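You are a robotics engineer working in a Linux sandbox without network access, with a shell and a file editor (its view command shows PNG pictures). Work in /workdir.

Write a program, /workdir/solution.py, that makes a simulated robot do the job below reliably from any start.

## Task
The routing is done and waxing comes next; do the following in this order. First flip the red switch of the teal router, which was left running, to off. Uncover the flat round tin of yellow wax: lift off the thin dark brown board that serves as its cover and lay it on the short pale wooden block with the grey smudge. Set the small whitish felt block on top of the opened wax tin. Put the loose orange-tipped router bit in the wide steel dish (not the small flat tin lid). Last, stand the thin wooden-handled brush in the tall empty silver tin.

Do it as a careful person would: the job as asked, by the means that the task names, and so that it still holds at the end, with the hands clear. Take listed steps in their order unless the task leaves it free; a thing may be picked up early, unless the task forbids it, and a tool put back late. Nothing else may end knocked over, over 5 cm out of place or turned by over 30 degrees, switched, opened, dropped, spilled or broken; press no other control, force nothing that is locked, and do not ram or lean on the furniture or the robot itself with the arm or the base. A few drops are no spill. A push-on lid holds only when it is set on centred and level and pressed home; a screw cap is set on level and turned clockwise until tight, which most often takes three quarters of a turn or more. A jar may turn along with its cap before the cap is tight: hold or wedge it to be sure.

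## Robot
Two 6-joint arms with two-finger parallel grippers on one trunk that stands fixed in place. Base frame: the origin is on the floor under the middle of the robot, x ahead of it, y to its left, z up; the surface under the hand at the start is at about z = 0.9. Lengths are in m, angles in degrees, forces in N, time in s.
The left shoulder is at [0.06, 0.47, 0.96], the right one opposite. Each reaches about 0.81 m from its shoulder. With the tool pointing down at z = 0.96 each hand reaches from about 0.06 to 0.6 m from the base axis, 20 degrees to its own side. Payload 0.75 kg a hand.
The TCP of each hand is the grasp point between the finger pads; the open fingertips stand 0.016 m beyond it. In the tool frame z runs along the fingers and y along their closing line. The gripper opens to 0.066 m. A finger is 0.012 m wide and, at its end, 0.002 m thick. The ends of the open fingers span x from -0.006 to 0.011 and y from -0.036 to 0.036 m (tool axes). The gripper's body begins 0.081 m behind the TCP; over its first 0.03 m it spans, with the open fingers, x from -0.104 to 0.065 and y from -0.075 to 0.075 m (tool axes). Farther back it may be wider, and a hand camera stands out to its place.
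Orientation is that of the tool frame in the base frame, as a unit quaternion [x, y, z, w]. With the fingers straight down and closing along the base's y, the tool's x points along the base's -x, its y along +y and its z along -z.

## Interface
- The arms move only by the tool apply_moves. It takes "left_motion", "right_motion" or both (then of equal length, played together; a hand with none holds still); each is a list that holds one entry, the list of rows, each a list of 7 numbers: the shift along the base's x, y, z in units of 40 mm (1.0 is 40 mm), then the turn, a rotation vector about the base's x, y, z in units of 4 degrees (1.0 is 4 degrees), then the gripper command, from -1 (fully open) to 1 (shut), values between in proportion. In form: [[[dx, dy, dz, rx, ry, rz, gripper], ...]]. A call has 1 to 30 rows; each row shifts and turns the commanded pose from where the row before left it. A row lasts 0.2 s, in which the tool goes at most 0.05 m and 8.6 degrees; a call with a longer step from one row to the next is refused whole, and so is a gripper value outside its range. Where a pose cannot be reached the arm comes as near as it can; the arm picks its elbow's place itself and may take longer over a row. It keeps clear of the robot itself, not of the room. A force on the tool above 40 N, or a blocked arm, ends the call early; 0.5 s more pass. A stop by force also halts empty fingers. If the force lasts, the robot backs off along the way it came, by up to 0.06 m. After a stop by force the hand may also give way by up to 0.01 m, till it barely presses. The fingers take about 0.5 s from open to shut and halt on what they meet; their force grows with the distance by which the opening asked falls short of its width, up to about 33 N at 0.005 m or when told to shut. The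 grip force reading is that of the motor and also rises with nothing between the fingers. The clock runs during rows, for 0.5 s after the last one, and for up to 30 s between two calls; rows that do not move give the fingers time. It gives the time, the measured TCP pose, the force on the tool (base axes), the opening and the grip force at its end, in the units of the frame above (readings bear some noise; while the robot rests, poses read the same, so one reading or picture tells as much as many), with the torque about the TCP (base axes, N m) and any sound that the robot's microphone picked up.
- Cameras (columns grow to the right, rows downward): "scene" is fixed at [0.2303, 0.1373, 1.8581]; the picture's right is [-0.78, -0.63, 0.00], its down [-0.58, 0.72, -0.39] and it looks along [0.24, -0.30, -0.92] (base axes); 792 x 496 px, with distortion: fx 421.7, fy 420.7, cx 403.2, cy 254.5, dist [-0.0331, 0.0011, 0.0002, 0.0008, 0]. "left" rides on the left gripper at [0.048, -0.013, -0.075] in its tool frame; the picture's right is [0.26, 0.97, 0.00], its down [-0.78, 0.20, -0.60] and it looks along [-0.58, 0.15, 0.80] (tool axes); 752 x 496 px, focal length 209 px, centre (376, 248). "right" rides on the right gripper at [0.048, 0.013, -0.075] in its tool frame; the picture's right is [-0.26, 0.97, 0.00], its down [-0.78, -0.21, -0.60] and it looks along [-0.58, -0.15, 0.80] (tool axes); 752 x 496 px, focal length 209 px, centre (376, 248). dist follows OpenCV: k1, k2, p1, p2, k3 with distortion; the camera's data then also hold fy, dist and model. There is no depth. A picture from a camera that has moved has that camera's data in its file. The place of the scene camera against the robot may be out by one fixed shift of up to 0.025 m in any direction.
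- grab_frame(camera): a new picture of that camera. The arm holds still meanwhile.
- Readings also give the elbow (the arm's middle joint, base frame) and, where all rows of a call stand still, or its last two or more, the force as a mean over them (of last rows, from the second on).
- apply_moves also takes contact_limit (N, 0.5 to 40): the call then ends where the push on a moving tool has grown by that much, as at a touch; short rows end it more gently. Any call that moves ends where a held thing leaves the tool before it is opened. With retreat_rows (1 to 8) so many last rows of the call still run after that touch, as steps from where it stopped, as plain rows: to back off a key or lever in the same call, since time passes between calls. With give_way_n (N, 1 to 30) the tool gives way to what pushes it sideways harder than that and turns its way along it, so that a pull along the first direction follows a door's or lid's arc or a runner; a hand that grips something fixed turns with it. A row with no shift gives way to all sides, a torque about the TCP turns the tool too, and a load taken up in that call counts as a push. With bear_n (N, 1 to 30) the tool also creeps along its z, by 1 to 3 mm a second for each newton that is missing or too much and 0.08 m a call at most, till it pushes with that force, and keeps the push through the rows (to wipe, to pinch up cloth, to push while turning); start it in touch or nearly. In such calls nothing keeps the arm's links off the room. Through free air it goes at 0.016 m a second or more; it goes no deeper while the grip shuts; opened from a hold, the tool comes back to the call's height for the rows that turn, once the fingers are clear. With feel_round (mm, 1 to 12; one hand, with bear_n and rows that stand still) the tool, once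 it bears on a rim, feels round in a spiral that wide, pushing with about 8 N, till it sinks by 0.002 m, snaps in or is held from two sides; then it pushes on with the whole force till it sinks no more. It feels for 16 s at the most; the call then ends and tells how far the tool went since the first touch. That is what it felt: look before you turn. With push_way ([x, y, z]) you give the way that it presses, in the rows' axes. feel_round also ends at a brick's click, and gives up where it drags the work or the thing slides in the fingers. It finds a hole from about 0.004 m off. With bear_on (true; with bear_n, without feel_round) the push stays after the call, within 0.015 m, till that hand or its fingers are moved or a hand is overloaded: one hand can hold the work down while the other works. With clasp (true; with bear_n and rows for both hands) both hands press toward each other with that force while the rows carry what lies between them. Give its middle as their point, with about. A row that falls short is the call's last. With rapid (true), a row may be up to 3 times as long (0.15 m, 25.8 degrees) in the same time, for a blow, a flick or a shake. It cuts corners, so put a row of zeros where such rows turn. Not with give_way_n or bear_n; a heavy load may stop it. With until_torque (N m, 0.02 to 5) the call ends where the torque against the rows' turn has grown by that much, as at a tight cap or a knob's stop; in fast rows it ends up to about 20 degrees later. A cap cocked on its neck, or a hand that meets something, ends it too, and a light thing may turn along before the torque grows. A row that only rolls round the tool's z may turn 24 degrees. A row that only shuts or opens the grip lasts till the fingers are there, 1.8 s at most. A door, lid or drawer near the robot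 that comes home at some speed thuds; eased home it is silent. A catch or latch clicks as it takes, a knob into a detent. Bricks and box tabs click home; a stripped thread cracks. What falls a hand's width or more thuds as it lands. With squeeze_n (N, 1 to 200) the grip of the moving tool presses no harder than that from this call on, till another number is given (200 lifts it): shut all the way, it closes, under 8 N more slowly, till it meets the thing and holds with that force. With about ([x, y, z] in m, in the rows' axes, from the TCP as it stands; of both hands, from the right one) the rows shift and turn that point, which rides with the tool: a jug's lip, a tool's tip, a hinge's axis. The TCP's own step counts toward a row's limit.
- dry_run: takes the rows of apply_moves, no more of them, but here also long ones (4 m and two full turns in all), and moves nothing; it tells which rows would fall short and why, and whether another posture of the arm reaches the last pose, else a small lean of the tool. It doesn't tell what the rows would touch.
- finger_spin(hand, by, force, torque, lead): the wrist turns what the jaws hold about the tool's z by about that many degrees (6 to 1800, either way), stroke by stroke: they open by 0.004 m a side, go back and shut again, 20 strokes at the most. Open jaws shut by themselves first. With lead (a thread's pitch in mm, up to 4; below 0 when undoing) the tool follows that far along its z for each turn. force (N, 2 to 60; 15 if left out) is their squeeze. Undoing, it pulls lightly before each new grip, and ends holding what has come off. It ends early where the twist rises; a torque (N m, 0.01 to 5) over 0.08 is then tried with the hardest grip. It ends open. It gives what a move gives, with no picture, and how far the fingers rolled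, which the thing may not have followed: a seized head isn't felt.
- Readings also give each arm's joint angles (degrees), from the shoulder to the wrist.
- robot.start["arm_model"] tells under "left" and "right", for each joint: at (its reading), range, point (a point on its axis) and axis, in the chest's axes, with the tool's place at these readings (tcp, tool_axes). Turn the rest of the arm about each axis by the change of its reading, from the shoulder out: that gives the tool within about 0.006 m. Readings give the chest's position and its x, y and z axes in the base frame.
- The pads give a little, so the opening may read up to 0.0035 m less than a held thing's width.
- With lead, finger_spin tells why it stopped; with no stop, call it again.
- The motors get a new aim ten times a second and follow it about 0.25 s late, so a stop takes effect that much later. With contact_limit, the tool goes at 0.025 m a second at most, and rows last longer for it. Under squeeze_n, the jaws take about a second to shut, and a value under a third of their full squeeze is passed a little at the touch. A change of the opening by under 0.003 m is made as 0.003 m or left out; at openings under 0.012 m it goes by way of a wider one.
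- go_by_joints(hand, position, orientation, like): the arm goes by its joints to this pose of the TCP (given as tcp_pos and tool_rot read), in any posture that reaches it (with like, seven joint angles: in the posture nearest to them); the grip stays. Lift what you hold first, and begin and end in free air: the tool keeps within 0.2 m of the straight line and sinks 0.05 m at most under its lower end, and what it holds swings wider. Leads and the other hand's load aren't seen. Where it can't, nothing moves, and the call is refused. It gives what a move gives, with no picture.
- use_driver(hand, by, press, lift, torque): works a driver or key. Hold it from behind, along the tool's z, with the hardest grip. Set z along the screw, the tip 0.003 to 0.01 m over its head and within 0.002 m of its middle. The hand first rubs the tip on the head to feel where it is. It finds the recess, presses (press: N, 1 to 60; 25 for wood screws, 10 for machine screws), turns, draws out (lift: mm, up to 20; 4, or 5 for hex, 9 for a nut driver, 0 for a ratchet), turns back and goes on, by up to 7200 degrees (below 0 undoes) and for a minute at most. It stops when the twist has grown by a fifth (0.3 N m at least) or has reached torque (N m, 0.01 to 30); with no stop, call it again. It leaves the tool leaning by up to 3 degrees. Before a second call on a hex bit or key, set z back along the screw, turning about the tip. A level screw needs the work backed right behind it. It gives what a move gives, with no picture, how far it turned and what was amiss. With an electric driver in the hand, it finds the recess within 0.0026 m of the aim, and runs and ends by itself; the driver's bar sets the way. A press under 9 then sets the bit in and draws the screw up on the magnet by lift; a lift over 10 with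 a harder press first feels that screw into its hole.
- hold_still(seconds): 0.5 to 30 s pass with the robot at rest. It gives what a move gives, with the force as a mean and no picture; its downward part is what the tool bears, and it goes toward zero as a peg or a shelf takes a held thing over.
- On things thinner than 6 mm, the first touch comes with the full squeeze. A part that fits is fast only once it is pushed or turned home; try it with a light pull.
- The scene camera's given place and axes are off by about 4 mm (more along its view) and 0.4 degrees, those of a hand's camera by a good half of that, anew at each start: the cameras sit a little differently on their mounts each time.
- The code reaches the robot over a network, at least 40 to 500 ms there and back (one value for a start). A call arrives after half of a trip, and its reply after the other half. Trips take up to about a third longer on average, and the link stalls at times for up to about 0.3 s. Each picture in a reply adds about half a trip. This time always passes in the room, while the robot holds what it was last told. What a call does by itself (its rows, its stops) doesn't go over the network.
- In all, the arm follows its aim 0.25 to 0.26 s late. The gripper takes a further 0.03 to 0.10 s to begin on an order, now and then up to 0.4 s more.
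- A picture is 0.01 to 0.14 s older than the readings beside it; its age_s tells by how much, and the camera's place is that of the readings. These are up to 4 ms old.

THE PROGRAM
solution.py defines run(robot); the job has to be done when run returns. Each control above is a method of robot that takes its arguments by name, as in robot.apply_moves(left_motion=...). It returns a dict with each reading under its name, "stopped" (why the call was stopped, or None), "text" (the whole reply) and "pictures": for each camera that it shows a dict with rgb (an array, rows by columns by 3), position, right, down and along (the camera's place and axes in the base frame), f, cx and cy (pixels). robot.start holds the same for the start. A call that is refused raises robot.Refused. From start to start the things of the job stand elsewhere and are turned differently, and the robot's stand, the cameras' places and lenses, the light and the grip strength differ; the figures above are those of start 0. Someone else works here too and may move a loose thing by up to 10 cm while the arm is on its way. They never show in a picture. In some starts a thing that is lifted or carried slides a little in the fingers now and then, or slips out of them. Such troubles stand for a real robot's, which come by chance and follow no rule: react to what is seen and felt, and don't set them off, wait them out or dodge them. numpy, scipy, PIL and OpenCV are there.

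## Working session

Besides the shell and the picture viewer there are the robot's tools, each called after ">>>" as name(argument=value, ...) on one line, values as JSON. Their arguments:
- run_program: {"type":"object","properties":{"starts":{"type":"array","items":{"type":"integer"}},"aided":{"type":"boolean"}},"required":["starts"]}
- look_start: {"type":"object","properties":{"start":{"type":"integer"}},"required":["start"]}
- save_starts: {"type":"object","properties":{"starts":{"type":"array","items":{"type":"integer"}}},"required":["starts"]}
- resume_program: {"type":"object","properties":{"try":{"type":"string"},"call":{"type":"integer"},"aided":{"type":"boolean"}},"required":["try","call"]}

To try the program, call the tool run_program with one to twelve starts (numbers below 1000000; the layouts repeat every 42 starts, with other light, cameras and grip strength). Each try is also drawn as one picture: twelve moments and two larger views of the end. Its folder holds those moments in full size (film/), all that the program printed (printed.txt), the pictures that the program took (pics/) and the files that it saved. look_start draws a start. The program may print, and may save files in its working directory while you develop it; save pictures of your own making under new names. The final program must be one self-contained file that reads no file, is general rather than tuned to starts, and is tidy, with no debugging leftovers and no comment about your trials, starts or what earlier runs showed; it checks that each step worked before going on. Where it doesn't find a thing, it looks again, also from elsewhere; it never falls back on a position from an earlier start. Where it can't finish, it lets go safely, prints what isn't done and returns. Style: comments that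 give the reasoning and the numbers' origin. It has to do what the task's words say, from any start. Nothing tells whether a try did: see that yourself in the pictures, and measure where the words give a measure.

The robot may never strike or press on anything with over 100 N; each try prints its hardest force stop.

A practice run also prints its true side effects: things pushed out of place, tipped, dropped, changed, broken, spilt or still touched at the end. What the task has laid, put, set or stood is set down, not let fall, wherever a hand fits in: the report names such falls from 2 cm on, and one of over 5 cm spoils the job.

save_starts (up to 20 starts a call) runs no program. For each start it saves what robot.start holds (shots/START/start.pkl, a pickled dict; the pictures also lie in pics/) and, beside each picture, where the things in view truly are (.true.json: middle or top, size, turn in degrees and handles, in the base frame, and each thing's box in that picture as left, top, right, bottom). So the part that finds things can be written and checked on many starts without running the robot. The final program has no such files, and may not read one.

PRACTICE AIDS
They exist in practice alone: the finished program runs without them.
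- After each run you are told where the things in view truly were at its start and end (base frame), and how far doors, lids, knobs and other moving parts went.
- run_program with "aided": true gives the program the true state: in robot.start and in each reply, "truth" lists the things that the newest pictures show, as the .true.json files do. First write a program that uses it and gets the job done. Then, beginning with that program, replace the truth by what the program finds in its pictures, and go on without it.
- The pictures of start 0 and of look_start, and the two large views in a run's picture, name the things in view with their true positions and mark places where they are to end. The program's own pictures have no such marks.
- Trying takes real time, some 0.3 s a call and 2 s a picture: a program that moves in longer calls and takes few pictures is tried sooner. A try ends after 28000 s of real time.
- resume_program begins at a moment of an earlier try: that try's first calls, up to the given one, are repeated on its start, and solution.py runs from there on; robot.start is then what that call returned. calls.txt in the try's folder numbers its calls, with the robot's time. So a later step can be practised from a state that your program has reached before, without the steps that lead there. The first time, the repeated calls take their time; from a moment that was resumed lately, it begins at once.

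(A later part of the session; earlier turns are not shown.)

```bash
cd /workdir; cat src/d_belief.py
```

```text
# ---------------------------------------------------------------- what the robot believes

def resting(name, on=BENCH, lean=np.eye(4)):
    """The pose, over the origin, of a thing that rests in this attitude on a surface this high."""
    return shift(z=on - rotate(lean, SKINS[name])[:, 2].min()) @ lean


DESTINATION = {'board': 'block', 'felt': 'wax tin', 'bit': 'dish', 'brush': 'tall tin'}      # in the task's order
WAX_TOP, BLOCK_TOP, DISH_FLOOR, TIN_FLOOR = BENCH + np.array([0.03, 0.02, 0.012, 0.003])
BIT_LYING = turn('y', 90 * DEG)
# How each thing may rest: (pose, how many degrees it may be turned either way, what it lies on).
# The router is only looked for with its switch towards the robot, where a hand can work it.
RESTS = {
    'router': [(resting('router'), 60, None)],
    'board': [(resting('board', WAX_TOP), 90, 'wax tin'), (resting('board', BLOCK_TOP), 90, 'block'),
              (resting('board'), 90, None)],
    'wax tin': [(resting('wax tin'), 0, None)],
    'block': [(resting('block'), 90, None)],
    'dish': [(resting('dish'), 0, None)],
    'tall tin': [(resting('tall tin'), 0, None)],
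    'bit': [(resting('bit'), 0, None), (resting('bit', lean=BIT_LYING), 180, None),
            (resting('bit', DISH_FLOOR, BIT_LYING), 180, 'dish')],
    'brush': [(resting('brush'), 180, None)],
    'felt': [(resting('felt'), 90, None), (resting('felt', WAX_TOP), 90, 'wax tin')],
}
# The least match (View.match) for a thing where it is expected, for a new find, and for not searching further.
STILL_THERE, FOUND, SURE = 0.3, 0.42, 0.62

# Spreads (x, y, z, then turns about them). The cameras' and joints' come from the robot's
# description and from fits of calibration pictures: the wrist's readings are the worst.
SCENE_SPREAD = [0.014] * 3 + [0.5 * DEG] * 3
MOUNT_SPREAD = [0.0015, 0.0015, 0.003] + [0.3 * DEG] * 3
ARM_SPREAD = [0.7 * DEG] * 3 + [2.5 * DEG] * 3 + [0.003] * 3        # six joints, then the whole arm's shift
ARM_DRIFT = [0.1 * DEG] * 3 + [0.35 * DEG] * 3 + [0.0007] * 3       # their change with a new posture
RESTING_SPREAD = [0.004, 0.004, 0.0004, 0.2 * DEG, 0.2 * DEG, 6 * DEG]
RESTING_DRIFT = [0.0004, 0.0004, 0, 0, 0, 0.2 * DEG]
ANEW_SPREAD = [0.04, 0.04, 0.0004, 0.2 * DEG, 0.2 * DEG, 6 * DEG]
LOOSE_SPREAD = [0.003, 0.003, 0.002, 3 * DEG, 3 * DEG, 4 * DEG]       # just let go
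NUDGED_SPREAD = [0.003, 0.003, 0.0003, 0, 0, 3 * DEG]
# In the tool's axes: the pads fix a thing along their closing line, but it may slide and swing between them.
HELD_SPREAD = [0.003, 0.0007, 0.003, 1.5 * DEG, 5 * DEG, 1.5 * DEG]
MAP_CORNER, MAP_CELL, MAP_SHAPE = np.array([0.15, -0.7]), 0.005, (170, 280)
CLUTTER_TOP = BENCH + 0.05          # the other tools on the bench lie lower than this


def camera_pose(picture):
    axes = Rotation.from_matrix(np.array([picture['right'], picture['down'], picture['along']]).T)
    return pose_of(picture['position'], axes.as_matrix())


def read_tool(reply, side):
    return pose_of(reply[side + '_tcp_pos'], Rotation.from_quat(reply[side + '_tool_rot']).as_matrix())


class Belief:
    """Poses of cameras and things and the errors of the arms' readings, with their joint covariance."""

    def __init__(self, start):
        self.random = np.random.default_rng(0)
        self.slots, size = {}, 0
        for item in ['scene', 'left camera', 'right camera', *SIDES, *SHAPES]:
            self.slots[item] = slice(size, size + (9 if item in SIDES else 6))
            size = self.slots[item].stop
        self.covariance, self.no_change = np.zeros((size, size)), np.zeros(size)
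        self.poses = {'scene': camera_pose(start['pictures']['scene'])}     # in the holder's axes, if held
        self.holder = {}
        self.shapes = {name: list(solids) for name, solids in SHAPES.items()}
        self.missing = set()            # things that were not where they were last seen
        self.refuted = []               # (name, position) where a close look did not find a thing
        self.handled = set()            # things that may no longer lie as they were left for the robot
        self.errors = {side: np.zeros(9) for side in SIDES}
        self.clutter = np.ones(MAP_SHAPE[::-1])     # from each cell of the bench to the nearest unknown thing
        self.inland = np.ones(MAP_SHAPE[::-1])      # and to the bench's edge
        self.bare = np.zeros(MAP_SHAPE[::-1], bool)
        self.joints, self.opening, self.mount, self.bench_colour = {}, {}, {}, {}
        self.read(start)
        self.last_look = dict(self.joints)
        self.forget('scene', SCENE_SPREAD)
        for side in SIDES:
            self.mount[side] = inv(read_tool(start, side)) @ camera_pose(start['pictures'][side])
            self.poses[side + ' camera'], self.holder[side + ' camera'] = self.mount[side], side
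            self.forget(side + ' camera', MOUNT_SPREAD)
            self.forget(side, ARM_SPREAD)

    def read(self, reply):
        """Take in the arms' readings; the tool's pose is given finer than the joints' angles."""
        for side in SIDES:
            self.joints[side] = joints_for(side, read_tool(reply, side))
            self.opening[side] = reply[side + '_opening']

    def true_joints(self, side):
        return self.joints[side] + self.errors[side][:6]

    def where(self, item, change=None):
        """The pose of a thing, a camera or (by its side) a tool in the base frame."""
        change = self.no_change if change is None else change
        own = change[self.slots[item]]
        if item in SIDES:
            return shift(*(self.errors[item] + own)[6:]) @ tool_at(item, self.true_joints(item) + own[:6])
        pose = bend(self.poses[item], own)
        return self.where(self.holder[item], change) @ pose if item in self.holder else pose

    def things(self):
        return [name for name in SHAPES if name in self.poses]

    def knows(self, name):
        return name in self.poses and name not in self.missing

    def load(self, side):
        return next((name for name in SHAPES if self.holder.get(name) == side), None)

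    def doubt(self, item, spread):
        self.covariance[self.slots[item], self.slots[item]] += np.diag(np.square(spread))

    def forget(self, item, spread):
        self.covariance[self.slots[item]] = self.covariance[:, self.slots[item]] = 0
        self.doubt(item, spread)

    def put(self, name, pose, spread, holder=None):
        """Start afresh with a thing at this pose, free or in a hand."""
        self.holder.pop(name, None)
        self.missing.discard(name)
        self.poses[name] = inv(self.where(holder)) @ pose if holder else pose
        if holder:
            self.holder[name] = holder
        self.forget(name, spread)

    def refute(self, name):
        self.missing.add(name)
        self.refuted.append((name, self.where(name)[:3, 3]))

    def changed(self, change):
        """A copy of this belief with its state changed by so much."""
        other = copy.copy(self)
        other.errors = {side: errors + change[self.slots[side]] for side, errors in self.errors.items()}
        other.poses = {item: bend(pose, change[self.slots[item]]) for item, pose in self.poses.items()}
        other.holder, other.missing, other.covariance = dict(self.holder), set(self.missing), self.covariance.copy()
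        return other

    def blockers(self, camera):
        bodies = [(name, solid, self.where(name)) for name in self.things() if self.knows(name)
                  for solid in self.shapes[name]]
        for side in SIDES:
            tool = self.where(side)
            bodies += [(side, FINGERS[s], tool @ shift(y=s * self.opening[side] / 2)) for s in FINGERS]
            bodies += [(side, solid, tool) for solid in PALM + [CAMERA_BODY] * (camera != side + ' camera')]
            bodies += [(side, solid, pose) for solid, pose in zip(LINKS, links(side, self.true_joints(side)))]
        return bodies

    def aim(self, view):
        """Bring the view's camera pose and blockers in line with this belief."""
        view.pose, view.blockers = self.where(view.camera), self.blockers(view.camera)

    def map_bench(self, view):
        """Note where the scene camera shows bare bench, and where things that have no model."""
        self.aim(view)
        _, pixels, shown = view.plan_view(BENCH, MAP_CORNER, MAP_SHAPE, MAP_CELL, None)
        bare = likeness(sample(view.colours, pixels), 'bench') > 0.03
        self.bare = ndimage.binary_closing(bare & (shown > 0), iterations=2)
        core = np.argwhere(ndimage.binary_opening(self.bare, np.ones((12, 12))))
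        if len(core):       # the bench is convex, whatever stands on it
            top = cv2.fillConvexPoly(np.zeros(self.bare.shape, np.uint8), cv2.convexHull(np.int32(core[:, ::-1])), 1)
            self.inland = ndimage.distance_transform_edt(top) * MAP_CELL
        # Specks under 25 mm are grain, dog holes and the known things' fringes. What reaches the
        # map's near side is the floor and the robot, which lie lower than the bench.
        parts, _ = ndimage.label(ndimage.binary_opening(~bare & (shown > 0), np.ones((5, 5))))
        clutter = (parts > 0) & ~np.isin(parts, parts[:, :10])
        if clutter.any():
            self.clutter = ndimage.distance_transform_edt(~clutter) * MAP_CELL

    def mapped(self, grid, points):
        cells = np.clip(np.round((points[..., :2] - MAP_CORNER) / MAP_CELL).astype(int), 0, np.array(MAP_SHAPE) - 1)
        return grid[cells[..., 1], cells[..., 0]]

    def clutter_distance(self, points):
        return np.maximum(self.mapped(self.clutter, points), points[..., 2] - CLUTTER_TOP)

    def slopes(self, item):
        """How the item's pose (six numbers) follows each number of the state."""
        slopes, pose = np.zeros((6, len(self.no_change))), self.where(item)
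        for owner in filter(None, (item, self.holder.get(item))):
            for i in range(self.slots[owner].start, self.slots[owner].stop):
                slopes[:, i] = step_between(pose, self.where(item, np.eye(len(self.no_change))[i] * 1e-5)) / 1e-5
        return slopes

    def predict(self, view, outlines, slopes, change):
        """The outlines' pixels and normals, the pixels' slopes by the state, and each point's weight."""
        view.pose = self.where(view.camera, change)
        parts = []
        for item, (points, tangents) in outlines.items():
            pose = self.where(item, change)
            pixels, normals = view.trace(pose, points, tangents)
            points = place(pose, points)
            by_point = np.stack([view.pixels(points + step) - pixels for step in np.eye(3) * 1e-5], -1) / 1e-5
            by_item, by_camera = (np.concatenate([by_point, np.cross((points - origin[:3, 3])[:, None], by_point)], -1)
                                  for origin in (pose, view.pose))
            # An edge is good to 0.4 px and its model to 0.4 mm. Points on one thing share such errors,
            # so they never count for more than 20 independent ones.
            error = np.hypot(0.4, 0.0004 * view.focal[0] / length(points - view.pose[:3, 3]))
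            parts.append((pixels, normals, by_item @ slopes[item] - by_camera @ slopes[view.camera],
                          min(1, 20 / len(points)) / error ** 2))
        return [np.concatenate(part) for part in zip(*parts)]

    def roughly(self, view, outlines, slopes, change):
        """Where edges may lie many pixels off, draw states at random and home in on the best ones."""
        pixels, normals, by_state, weights = self.predict(view, outlines, slopes, change)
        some = slice(None, None, len(pixels) // 300 + 1)
        pixels, normals, by_state, weights = pixels[some], normals[some], by_state[some], weights[some]
        values, vectors = np.linalg.eigh(self.covariance)
        root = vectors * np.sqrt(np.maximum(values, 0))
        _, sizes, ways = np.linalg.svd(np.einsum('ij,ijk->ik', normals, by_state) @ root, full_matrices=False)
        sizes = sizes / np.sqrt(len(pixels))
        if sizes[0] < 1:
            return change
        root = root @ ways[sizes > 0.5].T        # only the ways of erring that show as half a pixel or more
        moves = (by_state @ root).astype(np.float32)
        mean, spread = np.zeros(root.shape[1]), np.eye(root.shape[1]) * 1.3
        for blur in (2.5, 2.0, 1.5, 1.0):
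            field = cv2.GaussianBlur(view.edges, (0, 0), blur)
            draws = mean + self.random.standard_normal((2500, len(mean))) @ spread
            found = sample(field, pixels + np.einsum('ijk,lk->lij', moves, draws.astype(np.float32), optimize=True))
            score = dot(found, doubled(normals)) @ weights / weights.sum() - 0.002 * dot(draws, draws)
            best = draws[np.argsort(-score)[:25]]
            mean = best[0]
            spread = np.linalg.cholesky((best - mean).T @ (best - mean) / 50 + 0.003 * np.eye(len(mean))).T
        return change + root @ mean

    def fit(self, view, outlines, change=None, search=True):
        """The change of the state that lays the outlines on the picture's edges, and the new covariance."""
        outlines = {item: outline for item, outline in outlines.items() if len(outline[0]) >= 8}
        change, covariance = self.no_change if change is None else change, self.covariance
        if not outlines:
            return change, covariance
        slopes = {item: self.slopes(item) for item in [view.camera, *outlines]}
        if search:
            change = self.roughly(view, outlines, slopes, change)
        for reach in (4, 3, 2, 2, 1.5):
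            pixels, normals, by_state, weights = self.predict(view, outlines, slopes, change)
            off, distinct = view.nearest_edges(pixels, normals, reach)
            by_state = np.einsum('ij,ijk->ik', normals, by_state)
            wanted, left = off + by_state @ change, off * 0.5
            for _ in range(3):      # edges that the rest disagree with lose their say
                say = weights * distinct / (1 + (left / (0.4 * reach)) ** 2)
                after = np.linalg.solve(np.eye(len(change)) + covariance @ (by_state.T * say) @ by_state, covariance)
                change = after @ (by_state.T @ (say * wanted))
                left = wanted - by_state @ change
        return change, (after + after.T) / 2

    def commit(self, view, change, covariance):
        other = self.changed(change)
        self.errors, self.poses, self.covariance = other.errors, other.poses, covariance
        self.aim(view)

    def outlines(self, view, names):
        self.aim(view)
        return {name: view.outline(name, self.shapes[name], self.where(name))[:2] for name in names}

    def plausible(self, view, name, pose, support):
        """A thing lies on its support, or with bench round it, and not inside another thing."""
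        if support and self.knows(support) and length((self.where(support) - pose)[:2, 3]) > 0.075:
            return False
        skin = place(pose, SKINS[name])
        around = skin[:, :2] + 0.02 * unit(skin[:, :2] - pose[:2, 3]) + 0.02 * np.sign(skin[:, :2] - pose[:2, 3])
        bare = view.share_of('bench', np.c_[around, np.full(len(around), BENCH)])
        if not support and bare is not None and bare < 0.4:
            return False
        others = [other for other in self.things() if other != name and self.knows(other) and other not in self.holder]
        return all(solid.distance(place(inv(self.where(other)), skin)).min() > -0.007
                   for other in others for solid in self.shapes[other])

    def credence(self, name, pose):
        """How far a find here is to be trusted. Look-alikes match about three quarters as well as the real thing."""
        far_out = name in DESTINATION and name not in self.holder and pose[0, 3] > 0.7      # beyond a hand's grasp
        return 0.75 ** (far_out + sum(other == name and length(pose[:3, 3] - at) < 0.03 for other, at in self.refuted))

    def best_of(self, view, name, poses, spread):
        """Fit a thing alone from each of these poses; the best match and its pose."""
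        best, trial = (0.0, None), self.changed(self.no_change)
        trial.covariance[:] = 0
        for pose in poses:
            trial.put(name, pose, spread, self.holder.get(name))
            pose = trial.where(name, trial.fit(view, {name: view.outline(name, self.shapes[name], pose)[:2]}, search=False)[0])
            match, share = view.match(name, self.shapes[name], pose)
            # A glimpse proves less than a full view: a few edges match anywhere by chance.
            match *= min(1, 0.4 + share) * (share > 0.25) * self.credence(name, pose)
            best = max(best, (match, pose), key=lambda pair: pair[0])
        return best

    def brush_stands(self, view):
        """Whether the tall tin's mouth shows wood: a tenth of it or more does with the brush in it, else none."""
        if 'brush' in self.holder or 'brush' not in self.handled or not self.knows('tall tin'):
            return False
        angle, radius = combinations(np.arange(0, 360, 10) * DEG, 0.03 * np.sqrt(np.arange(0.05, 1, 0.1)))
        mouth = place(self.where('tall tin'), shift(radius * np.cos(angle), radius * np.sin(angle), 0.044)[:, :3, 3])
        return view.shows(mouth, 'brush').mean() > 0.5 and (view.share_of('beech', mouth, 'brush') or 0) > 0.06

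    def search(self, view, name, everywhere):
        """The best match of a thing, and its pose: in the hand, near where it was, or all over the bench."""
        self.aim(view)
        if name in self.holder:
            tool = self.where(self.holder[name])
            steps = self.random.standard_normal((3000, 6)) * HELD_SPREAD * [3, 1, 3, 1, 3, 1]
            return self.best_of(view, name, view.sift(self.shapes[name], tool @ bend(self.poses[name], steps)), HELD_SPREAD)
        if name == 'wax tin' and name not in self.poses:    # told from the dish of yellow glue by its cover
            if not self.knows('board'):
                return 0.0, None
            area = self.where('board')[:2, 3] + [[-0.04], [0.04]]
        elif everywhere or name not in self.poses:
            area = WORK_AREA
        else:       # the other worker moves things by up to 0.1 m
            area = self.where(name)[:2, 3] + [[-0.14], [0.14]]
        poses = [pose for rest, span, support in RESTS[name][:None if name in self.handled else 1]
                 for pose in view.candidates(name, self.shapes[name], rest, span, area)
                 if view.suits(pose) and self.plausible(view, name, pose, support)]
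        return self.best_of(view, name, poses, RESTING_SPREAD)

    def observe(self, camera, picture, wanted=(), everywhere=False):
        """Learn from a picture, and search it for the wanted things. Returns the view and what it shows."""
        if camera in SIDES:
            side, camera = camera, camera + ' camera'
            self.joints[side] = joints_for(side, camera_pose(picture) @ inv(self.mount[side]))
            self.doubt(side, np.multiply(ARM_DRIFT, min(1, 0.2 + length(self.joints[side] - self.last_look[side]))))
            self.last_look[side] = self.joints[side]
        view = View(picture, camera, self.where(camera), self.blockers(camera), self.bench_colour.get(camera))
        self.bench_colour[camera] = view.bench
        if camera != 'scene' and self.opening[side] > 0.06:
            self.commit(view, *self.fit(view, {side: finger_edges(self.opening[side])}))
        for name in self.things():
            self.doubt(name, HELD_SPREAD if name in self.holder else NUDGED_SPREAD if name in wanted[:1] else RESTING_DRIFT)
        known = [name for name in self.things() if self.knows(name) and view.suits(self.where(name))]
        change = self.fit(view, self.outlines(view, known))[0].copy()
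        guess, seen = self.changed(change), []
        for name in SHAPES:
            guess.aim(view)
            holder = self.holder.get(name)
            match, share = view.match(name, self.shapes[name], guess.where(name)) if name in known else (0, 0)
            in_doubt = name in wanted and (everywhere or not self.knows(name) or share > 0.35 and match < SURE)
            rival, pose = guess.search(view, name, everywhere) if in_doubt else (0, None)
            if rival >= max(FOUND, match + 0.12):
                guess.put(name, pose, HELD_SPREAD, holder)
                # Its place on the bench is now known only through this picture, so it starts out wide open.
                self.put(name, pose, np.multiply(HELD_SPREAD, 3) if holder else ANEW_SPREAD, holder)
                self.poses[name], change[self.slots[name]] = guess.poses[name], 0
                seen.append(name)
            elif match >= STILL_THERE and share > 0.15:
                seen.append(name)
            elif in_doubt and share > 0.35 and not holder:
                self.missing.add(name)
        self.commit(view, *self.fit(view, guess.outlines(view, seen), change, search=False))
        if self.brush_stands(view):     # it leans any way, and from above too little of it shows for a fit
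            self.put('brush', shift(*self.where('tall tin')[:2, 3]) @ resting('brush', TIN_FLOOR, turn('y', -90 * DEG)),
                     LOOSE_SPREAD)
            seen.append('brush')
        return view, seen
```

```bash
cd /workdir; cat src/e_planner.py
```

```text
# ---------------------------------------------------------------- planning

WIDTH = {'board': 0.05, 'felt': 0.045, 'bit': 0.018, 'brush': 0.013}        # where it is gripped
GAPE = {'board': WIDEST, 'felt': WIDEST, 'bit': 0.046, 'brush': 0.042}      # jaws on the way in and out
STAND_OFF = 0.07        # back along the fingers: from there the hand's camera sees the thing between them
ROOM = 0.02             # a gap that is safe with all errors of sight and motion together
UP = np.array([0.0, 0.0, 1.0])
# Out to the side and high: the scene camera sees past the arm, and the other arm has the bench to itself.
PARK = np.array([-35, -18, 80, 0, 112, -5]) * DEG
SWING = np.array([0.6, 0.6, 0.45, 0.2, 0.25, 0.12])     # how far each joint carries the hand, per radian

# Where a tool does its work, the way it goes on from there (as offsets), and where its load is to end.
Station = namedtuple('Station', 'cost side tool leg into', defaults=[None])
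NOWHERE = Station(np.inf, None, None, None)


def grasps(name, pose):
    """Ways to take a thing: the tool's poses, the thing's poses in the tool, and their drawbacks.

    The jaws close across the thing's narrow side (y) and may tilt about that line. For a thing in a
    corner they may also come skewed or, for the felt, canted sideways: closing squares it up.
    """
    standing = name == 'bit' and pose[2, 2] > 0.7
    # The board and felt are best held in the middle. The brush is held where 0.1 m of its handle
    # stays free to go into the tin. The bit is held by its head; standing, from any side.
    places = {'board': [0, -0.02, 0.02, -0.04, 0.04], 'felt': [0, -0.01, 0.01, -0.02, 0.02],
              'brush': [0.03, 0.052, 0, -0.04, -0.07], 'bit': [0]}[name]
    skews = np.arange(0, 180, 15) if standing else [0, -12, 12, -24, 24] if name == 'felt' else [0, -10, 10]
    along, skew, cant, tilt, flip = combinations(places, np.array(skews) * DEG, [0, -0.16, 0.16] if name == 'felt' else [0],
                                                 np.arange(-72, 73, 8) * DEG, [0, np.pi])
    drawback = 2 * ((along - places[0]) / SKINS[name][:, 0].max()) ** 2 + 0.5 * tilt ** 2 + 8 * np.abs(cant)
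    if standing:
        pose = pose @ turn('z', skew)
        seat = pose @ shift(z=0.02)
    else:
        drawback += (skew / (12 * DEG)) ** 2
        if name == 'bit':       # lying, it is spun about its axis so that x points down
            pose = pose @ turn('z', np.arctan2(-pose[2, 1], -pose[2, 0]))
        seat = (pose @ shift(z=0.02) @ turn('y', -90 * DEG) if name == 'bit' else pose @ shift(along)) @ turn('z', skew)
    # The lower corner of the 12 mm wide fingertips goes to 3 mm over the board's underside (the tin
    # is below), 5 mm over the felt's (less for the lower finger when canted), and right down to the
    # bench for the brush, which is 8 mm thin. The bit's head lies 7 mm inside the tips.
    lowest = {'board': -0.003, 'felt': -0.005, 'brush': -0.0035, 'bit': -0.008}[name]
    inside = 0.007 if name == 'bit' else 0.0
    height = lowest + 0.006 * np.abs(np.sin(tilt)) + inside * np.cos(tilt) + 0.02 * np.abs(cant)
    tools = (seat @ shift(z=np.maximum(height, 0) if name == 'bit' else height) @ turn('x', cant)
             @ pointing(0.0, tilt, flip) @ shift(-PAD_X, 0, inside - TIP))
    grips = squared(inv(tools) @ pose)
    if name == 'brush':         # with the handle on the camera's side, that would hang under the hand, blind to the tin
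        drawback += 1.0 * (grips[:, 0, 0] < 0)
    return tools, grips, drawback


def squared(grips):
    """A thing's poses in the tool once the pads have centred it and turned its sides parallel to them."""
    across = grips[..., :3, 1]
    axis = np.cross(across, np.sign(across[..., 1:2]) * [0, 1, 0])
    turned = Rotation.from_rotvec(unit(axis) * np.arcsin(length(axis))[..., None]).as_matrix()
    tips = np.array([PAD_X, 0, TIP])
    offset = np.einsum('...ij,...j->...i', turned, grips[..., :3, 3] - tips)
    return pose_of((tips + offset) * [1, 0, 1], turned @ grips[..., :3, :3])


def settled(name, poses, level):
    """The poses moved up or down till the thing just touches a surface at this level."""
    return shift(z=level - place(poses, SKINS[name])[..., 2].min(-1)) @ poses


def goals(name, destination):
    """Poses in which a thing may be let go at its destination, and their drawbacks."""
    over = shift(*destination[:3, 3]) @ turn('z', np.arctan2(destination[1, 0], destination[0, 0]))
    yaws = np.arange(0, 360, 15) * DEG
    if name == 'board':         # best along the block and in its middle
        yaw, slide, lean = combinations(yaws, [0, -0.025, 0.025], np.array([0, -6, 6]) * DEG)
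        poses = settled(name, over @ shift(slide) @ turn('z', yaw) @ turn('y', lean), BLOCK_TOP)
        return poses, 1.2 * np.abs(np.sin(yaw)) + 30 * np.abs(slide) + 15 * np.abs(lean)
    if name == 'felt':
        yaw, lean = combinations(yaws, np.array([0, -8, 8, -16, 16]) * DEG)
        return settled(name, over @ turn('z', yaw) @ turn('y', lean), WAX_TOP), 8 * np.abs(lean)
    if name == 'bit':           # laid down: on its 6 mm shank it would topple as the jaws open
        yaw, lean = combinations(yaws, np.array([-90, -80, -70, -60, 60, 70, 80, 90]) * DEG)
        poses = settled(name, over @ turn('z', yaw) @ turn('y', lean) @ shift(z=-0.01), DISH_FLOOR)
        return poses, 5 * np.cos(lean) ** 2
    # Bristles up. Crossing the tin's axis at half its depth, the handle keeps off both rim and wall.
    yaw, lean = combinations(yaws, np.array([0, -9, 9, -18, 18]) * DEG)
    poses = settled(name, over @ turn('z', yaw) @ turn('y', lean - 90 * DEG) @ shift(0.086 - 0.042), TIN_FLOOR)
    return poses, 6 * lean ** 2


def strain(joints):
    """How awkward postures are: near the joints' ends or with the forearm rolled over; inf if impossible."""
    margin = np.minimum(joints - LOWEST, HIGHEST - joints)
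    cost = (np.clip(1 - margin / (15 * DEG), 0, 1) ** 2).sum(-1) + 0.15 * joints[..., 3] ** 2
    return np.where(margin.min(-1) < 0, np.inf, cost)


def smooth(joints):
    """Whether no joint leaps along a way (the last axis but one), as it would round its range's end."""
    return np.abs(np.diff(joints, axis=-2)).max((-1, -2)) < 50 * DEG


def tightness(gaps, room):
    return np.clip(1 - gaps / room, 0, None) ** 2


def cheapest(bounds, full_cost, batch, patience):
    """The index with the least full cost, and that cost, given lower bounds; None if all are inf."""
    order = np.argsort(bounds)[:np.isfinite(bounds).sum()]
    best, least = None, np.inf
    for first in range(0, min(len(order), 12 * patience), batch):
        some = order[first:first + batch]
        if bounds[some[0]] >= least - 0.2 - first / patience:   # the longer the search, the less is left to gain
            break
        costs = full_cost(some)
        if costs.min() < least:
            best, least = some[costs.argmin()], costs.min()
    return best, least


class Planner:
    """Chooses grasps, set-downs, viewpoints and ways, all in true joints and poses."""

    def __init__(self, belief):
        self.belief = belief
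        self.whim = 0       # grows with each failure, so that a plan that failed is not simply repeated

    def bias(self, side, tools, like):
        """What counts against tool poses besides their merits: chance, and being far from one already reached."""
        bias = self.whim * self.belief.random.random(len(tools))
        return bias if like is None else np.minimum(60 * apart(tools, like.tool), 2) + 2 * (side != like.side)

    def joints(self, side, tools):
        return joints_for(side, shift(*-self.belief.errors[side][6:]) @ tools)

    def distances(self, points, name):
        """From points to a thing, as far as they are within twice ROOM of it."""
        pose = self.belief.where(name)
        extent = place(pose, SKINS[name])
        near = ((points > extent.min(0) - 2 * ROOM) & (points < extent.max(0) + 2 * ROOM)).all(-1)
        distance, local = np.full(near.shape, 2 * ROOM), place(inv(pose), points[near])
        distance[near] = np.min([solid.distance(local) for solid in self.belief.shapes[name]], 0)
        return distance

    def gaps(self, side, joints, opening, load=None, grips=None, touch=()):
        """The gap (up to twice ROOM) to the bench, the clutter and each thing, for each set of joints.

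        What is listed in touch may be met by the fingertips and the load, but not by the rest.
        """
        belief = self.belief
        _, fore, tool = links(side, joints.reshape(-1, 6))
        hand = gripper_skin(opening)
        hand = hand[np.argsort(hand[:, 2])]
        firm = len(FOREARM_SKIN) + (hand[:, 2] < -0.012).sum()
        parts = [place(fore, FOREARM_SKIN), place(tool, hand)]
        if load:
            parts.append(place(tool @ np.broadcast_to(grips, joints.shape[:-1] + (4, 4)).reshape(-1, 4, 4), SKINS[load]))
        cloud = np.concatenate(parts, 1) + belief.errors[side][6:]
        # The load may start out touching its neighbours, so it is granted the error of sight.
        slack = np.where(np.arange(cloud.shape[1]) < len(FOREARM_SKIN) + len(hand), 0, 0.005)
        gaps = [(cloud[..., 2] - BENCH + slack)[:, :firm if 'bench' in touch else None].min(1),
                np.maximum(belief.clutter_distance(cloud).min(1), 0.008)]       # known only roughly: never a bar
        for name in belief.things():
            if name != load and name not in belief.holder:
                some = slice(firm if name in touch else None)
                gaps.append((self.distances(cloud[:, some], name) + slack[some]).min(1))
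        return np.minimum(gaps, 2 * ROOM).T.reshape(joints.shape[:-1] + (-1,))

    def brink(self, loads):
        """How near loads are to the bench's edge (0 to 1): one that slips out may bounce and roll 0.1 m."""
        return tightness(self.belief.mapped(self.belief.inland, loads[..., :3, 3]), 0.1)

    def leg_cost(self, side, tools, offsets, *hand):
        """The cost of straight legs from tool poses through these offsets (pose, step, xyz)."""
        joints = self.joints(side, shift(*np.moveaxis(offsets, -1, 0)) @ tools[:, None])
        gaps = self.gaps(side, joints, *hand).min(1)
        cost = strain(joints).max(1) / 2 + 6 * tightness(gaps, ROOM).sum(1)
        return np.where((gaps.min(1) > 0.002) & smooth(joints), cost, np.inf)

    def station_cost(self, side, name, tools, grips, into=None):
        """The cost of taking or leaving a thing at tool poses, and the loaded leg's best corners for each.

        The empty hand comes or goes along its fingers. The load goes up; or back, if something is
        overhead; or low and inwards, if it lies at the bench's edge.
        """
        back = -tools[:, None, :3, 2]
        touch = ('bench', name, into or ('wax tin' if name == 'board' else None))
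        cost = self.leg_cost(side, tools, back * np.array([[0], [0.015], [0.04], [STAND_OFF]]), GAPE[name], None, None, touch)
        steps = np.array([[0], [0.3], [0.6], [1]])
        if into == 'tall tin':      # along the brush, till its end is 25 mm over the rim
            ways = [(tools @ grips)[:, None, :3, 0] * (0.012 + 0.098 * steps)]
        else:
            ways = [UP, back, back * [1, 1, 0] + 0.1 * UP, (1, 0, 0.1), (1, 0.8, 0.1), (1, -0.8, 0.1)]
            ways = [0.012 * UP + 0.05 * steps * unit(way + 0 * back) for way in ways]
        loaded = np.full((len(ways), len(tools)), np.inf)
        for i, way in enumerate(ways[:1 if into == 'dish' else None]):
            worth = np.isfinite(cost) & (loaded.min(0) > 1)
            if worth.any():
                loaded[i, worth] = (0.1 * i + 5 * self.brink(shift(*way[worth, -1].T) @ (tools @ grips)[worth])
                                    + self.leg_cost(side, tools[worth], way[worth], WIDTH[name], name, grips[worth, None], touch))
        return cost + loaded.min(0), np.array(ways)[loaded.argmin(0), np.arange(len(tools))][:, [0, -1]]

    def bound(self, side, tools):
        """A quick lower bound of station_cost."""
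        return (strain(self.joints(side, tools @ shift(z=-STAND_OFF))) + strain(self.joints(side, tools))) / 2

    def pick(self, name, targets, into, like=None):
        """The best station to take a thing so that it can be left at one of the targets.

        With like, a station that the hand has already gone to, those near it are preferred.
        """
        best = NOWHERE
        for side in SIDES:
            tools, grips, costs = grasps(name, self.belief.where(name))
            costs = costs + self.bias(side, tools, like)
            usable = np.isfinite(self.bound(side, tools))
            tools, grips, costs = tools[usable], grips[usable], costs[usable]
            _, firsts, kind = np.unique(grips.reshape(-1, 16).round(3), axis=0, return_index=True, return_inverse=True)
            onward = (self.bound(side, targets[0] @ inv(grips[firsts])[:, None]) + targets[1]).min(1, initial=np.inf)[kind]
            legs, leaving = np.zeros((len(tools), 2, 3)), {}

            def full_cost(some):
                cost, legs[some] = self.station_cost(side, name, tools[some], grips[some])
                cost += costs[some]
                total = np.full(len(some), np.inf)
                for k in np.argsort(cost + onward[some])[:6]:
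                    if cost[k] + onward[some[k]] < min(best.cost, total.min() - 0.2):
                        key = kind[some[k]]
                        leaving[key] = leaving.get(key) or self.leave(side, name, grips[some[k]], targets, into)
                        total[k] = cost[k] + leaving[key].cost
                return total

            bounds = costs + self.bound(side, tools) + onward
            i, cost = cheapest(np.where(bounds < best.cost, bounds, np.inf), full_cost, 40, 200)
            if cost < best.cost:
                best = Station(cost, side, tools[i], legs[i], into)
        return best

    def leave(self, side, name, grip, targets, into, like=None):
        """The best station to let go of a thing that is held like this."""
        tools = targets[0] @ inv(grip)
        flaws = targets[1] + (self.bias(side, tools, like) if like else 0)
        legs = np.zeros((len(tools), 2, 3))

        def full_cost(some):
            cost, legs[some] = self.station_cost(side, name, tools[some], np.tile(grip, (len(some), 1, 1)), into)
            return cost + flaws[some]

        i, cost = cheapest(self.bound(side, tools) + flaws, full_cost, 6, 20)
        return NOWHERE if i is None else Station(cost, side, tools[i], legs[i], into)

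    def choose(self, name, plan):
        """Plan for the thing's destination or, if that is awkward, for a stopover on the bench."""
        targets = goals(name, self.belief.where(DESTINATION[name]))
        best = plan(targets, DESTINATION[name])
        if best.cost > 4:
            stopover = plan(self.stopovers(name, targets), 'bench')
            best = stopover if stopover.cost + 3 + 3 * self.whim < best.cost else best
        return best

    def stopovers(self, name, targets):
        """Poses on free bench where a thing can be put down and taken anew, and the cost of going on from each."""
        belief = self.belief
        x, y, yaw = combinations(np.arange(0.36, 0.7, 0.04), np.arange(-0.4, 0.41, 0.04), np.arange(0, 360, 30) * DEG)
        poses = shift(x, y) @ turn('z', yaw) @ resting(name, lean=BIT_LYING if name == 'bit' else np.eye(4))
        skins = place(poses, SKINS[name])
        gaps = np.min([belief.clutter_distance(skins)] + [self.distances(skins, other) for other in belief.things()
                                                          if other != name], (0, 2))
        poses = poses[(gaps > 1.7 * ROOM) & belief.mapped(belief.bare, skins).all(1)]
        _, grips, drawback = grasps(name, np.eye(4) if name != 'bit' else BIT_LYING)
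        grips, drawback = grips[drawback < 0.7], drawback[drawback < 0.7]
        flaws = np.min([self.bound(side, poses[:, None] @ inv(grips)) + drawback
                        + (self.bound(side, targets[0] @ inv(grips)[:, None]) + targets[1]).min(1) for side in SIDES], (0, 2))
        # The router is the one tall thing: beside it the hand has no choice of how to come.
        flaws += 8 * tightness(length((poses - belief.where('router'))[:, :2, 3]), 0.25) + 5 * self.brink(poses)
        best = np.argsort(flaws)[:150]
        return poses[best], flaws[best]

    def flip(self, like=None):
        """The best station for the shut fingertips over the switch; its leg is the stroke downwards."""
        # The tips come between the paddle (0.147 m up) and the collar (0.168), 10 mm off the housing,
        # and go down and a little outwards, for leverage, to where the paddle's top is when it is off.
        azimuth, tilt, roll = (a * DEG for a in combinations(np.arange(-45, 46, 15), np.arange(50, 91, 5), np.arange(0, 360, 30)))
        tools = self.belief.where('router') @ shift(-0.046, 0, 0.157) @ pointing(azimuth, tilt, roll) @ shift(-PAD_X, 0, -TIP)
        drawback = 2 * azimuth ** 2 + 4 * (tilt - 65 * DEG) ** 2 + 0.7 * np.cos(roll) ** 2
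        stroke, best = rotate(self.belief.where('router'), np.array([-0.004, 0, -0.026])), NOWHERE
        for side in SIDES:
            flaws = drawback + self.bias(side, tools, like)

            def full_cost(some):
                back = -tools[some, None, :3, 2]
                way = back * np.array([[STAND_OFF], [0.03], [0], [0]]) + np.array([[0], [0], [0], [1]]) * stroke
                return (flaws[some] + self.leg_cost(side, tools[some], way, 0, None, None, ['router'])
                        + self.leg_cost(side, tools[some], back * [[STAND_OFF], [0.06]], WIDEST))

            i, cost = cheapest(self.bound(side, tools) + flaws, full_cost, 20, 100)
            if cost < best.cost:
                best = Station(cost, side, tools[i], stroke)
        return best

    def drag(self, name, like=None):
        """The best station to slide a flat thing out of a corner, with the shut fingertips pressed on its top."""
        belief, pose = self.belief, self.belief.where(name)
        others = [other for other in belief.things() if other != name]
        heading, far = combinations(np.arange(0, 360, 15) * DEG, [0.04, 0.07, 0.1, 0.13])
        ways = far[:, None] * np.c_[np.cos(heading), np.sin(heading), 0 * far]
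        swept = place(pose, SKINS[name]) + (ways[:, None] * np.linspace(0.15, 1, 7)[:, None])[:, :, None]
        gaps = np.min([belief.clutter_distance(swept)] + [self.distances(swept, other) for other in others], (0, 3))
        merit = (6 * far + 2 * tightness(gaps, ROOM / 2).max(1) + 3 * tightness(gaps[:, -1], 2 * ROOM)
                 + 25 * tightness(length((pose[:3, 3] + ways - belief.where('router')[:3, 3])[:, :2]), 0.2))
        # The bench is known to go on where it has been seen bare, and under the thing itself.
        on_bench = belief.mapped(belief.bare, swept[:, -1]).mean(1) > 0.6
        usable = np.flatnonzero(on_bench & (gaps.min(1) > -0.001))
        usable = usable[np.argsort(merit[usable])[:8]]
        way, along, azimuth, tilt, roll = combinations(usable, [0, -0.015, 0.015], np.arange(0, 360, 20) * DEG,
                                                       np.array([15, 30, 45, 55]) * DEG, np.arange(0, 360, 90) * DEG)
        spots = (pose @ shift(along, 0, SKINS[name][:, 2].max() + 0.005 * np.sin(tilt) * np.abs(np.cos(roll))))[:, :3, 3]
        tools, best = shift(*spots.T) @ pointing(azimuth, tilt, roll) @ shift(-PAD_X, 0, -TIP), NOWHERE
        for side in SIDES:
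            flaws = merit[way] + 60 * np.abs(along) + tilt ** 2 + self.bias(side, tools, like)

            def full_cost(some):
                back, onward = -tools[some, None, :3, 2], ways[way[some], None]
                legs = [back * [[STAND_OFF], [0.03]], onward * [[0], [0.3], [0.6], [1]], onward + back * STAND_OFF]
                return (flaws[some] + self.leg_cost(side, tools[some], np.hstack(legs), 0, None, None, [name, 'bench'])
                        + self.leg_cost(side, tools[some], back * [[STAND_OFF], [0.06]], WIDEST) / 2)

            i, cost = cheapest(self.bound(side, tools) + flaws, full_cost, 40, 200)
            if cost < best.cost:
                best = Station(cost, side, tools[i], ways[way[i]])
        return best

    def peek(self, station, name):
        """Joints near a set-down from which the hand's camera sees the destination past load and fingers."""
        belief, side = self.belief, station.side
        offsets = np.array(combinations(*[np.arange(-0.12, 0.121, 0.03)] * 2, [-0.04, 0, 0.04, 0.08]))
        tools = shift(*(station.leg[1][:, None] + offsets)) @ station.tool
        rim = place(belief.where(station.into), SKINS[station.into][SKINS[station.into][:, 2] > 0][::2])
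        points, camera = place(inv(tools), rim).reshape(-1, 3), belief.poses[side + ' camera']
        seen = place(inv(camera), points)
        shown = (np.abs(seen[:, :2]) < seen[:, 2:] * [1.6, 1.05]).all(1)      # the field of view, less a margin
        for solid, pose in ([(solid, belief.poses[name]) for solid in SHAPES[name]]
                            + [(FINGERS[s], shift(y=s * WIDTH[name] / 2)) for s in FINGERS]):
            shown &= ~solid.hides(place(inv(pose), camera[None, :3, 3])[0], place(inv(pose), points))
        joints = self.joints(side, tools)
        flaws = (5 * np.maximum(0.85 - shown.reshape(len(tools), -1).mean(1), 0) + 8 * length(offsets.T)
                 + strain(joints) / 2 + 5 * self.brink(tools @ belief.poses[name]))
        i, _ = cheapest(flaws, lambda some: flaws[some] + 10 * tightness(
            self.gaps(side, joints[some], WIDTH[name], name, belief.poses[name]), 1.5 * ROOM).sum(1), 10, 100)
        return joints[i]

    def viewpoint(self, side, point):
        """Joints from which this hand's camera sees a point from above; None if there are none."""
        azimuth, tilt, away = combinations(np.arange(-120, 121, 15) * DEG, np.array([0, 15, 30, 45]) * DEG, [0.16, 0.22, 0.28])
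        joints = self.joints(side, shift(*point) @ pointing(azimuth, tilt) @ shift(0.03, 0, -away))
        flaws = strain(joints) + tilt + 6 * np.abs(away - 0.2) + self.whim * self.belief.random.random(len(tilt))
        for i in np.argsort(flaws)[:np.isfinite(flaws).sum()]:
            eye = (tool_at(side, joints[i]) @ self.belief.mount[side])[None, :3, 3]
            hidden = any(solid.hides(place(inv(pose), eye)[0], place(inv(pose), point[None]))[0]
                         for owner, solid, pose in self.belief.blockers(None) if owner == 'router')
            if not hidden and self.gaps(side, joints[i][None], WIDEST).min() > 1.9 * ROOM:
                return joints[i]

    def route(self, side, goal):
        """Joint waypoints to the goal (up and back, across, down again), and the least gap between the ends."""
        load = self.belief.load(side)
        grip = self.belief.poses.get(load)

        def gaps_along(a, b):
            way = np.linspace(a, b, int(length((b - a) * SWING) / 0.02) + 2)
            return self.gaps(side, way, self.belief.opening[side], load, grip).min(1)

        def cost(a, b):
            gaps = gaps_along(a, b)
            risk = (30 * tightness(gaps, 2 * ROOM) + 600 * tightness(gaps, 0.012)).mean()
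            if load:
                risk += 40 * self.brink(tool_at(side, np.linspace(a, b, 8)) @ grip).mean()
            return length((b - a) * SWING) * (3 + risk)

        def detours(joints):
            tool = tool_at(side, joints)
            up, back = combinations([0, 0.04, 0.09, 0.15, 0.22], [0, 0.07, 0.15])
            offsets = np.outer(UP, up) + np.outer(unit((shoulder(side) - tool[:3, 3]) * [1, 1, 0]), back)
            vias = np.vstack([joints, np.clip(joints_for(side, shift(*offsets[:, 1:]) @ tool), LOWEST, HIGHEST), PARK])
            return vias, np.array([cost(joints, via) for via in vias])

        start = self.belief.true_joints(side)
        (outs, out_costs), (ins, in_costs) = detours(start), detours(goal)
        a, b = combinations(np.arange(len(outs)), np.arange(len(ins)))
        ends = out_costs[a] + in_costs[b]
        i, _ = cheapest(ends + 3 * length((outs[a] - ins[b]) * SWING),
                        lambda some: ends[some] + cost(outs[a[some[0]]], ins[b[some[0]]]), 1, 200)
        way = [start, outs[a[i]], ins[b[i]], goal]
        gaps = np.concatenate([gaps_along(*leg) for leg in zip(way, way[1:])])
        return np.array(way[1:]), gaps.min() - min(0, gaps[0], gaps[-1])
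```

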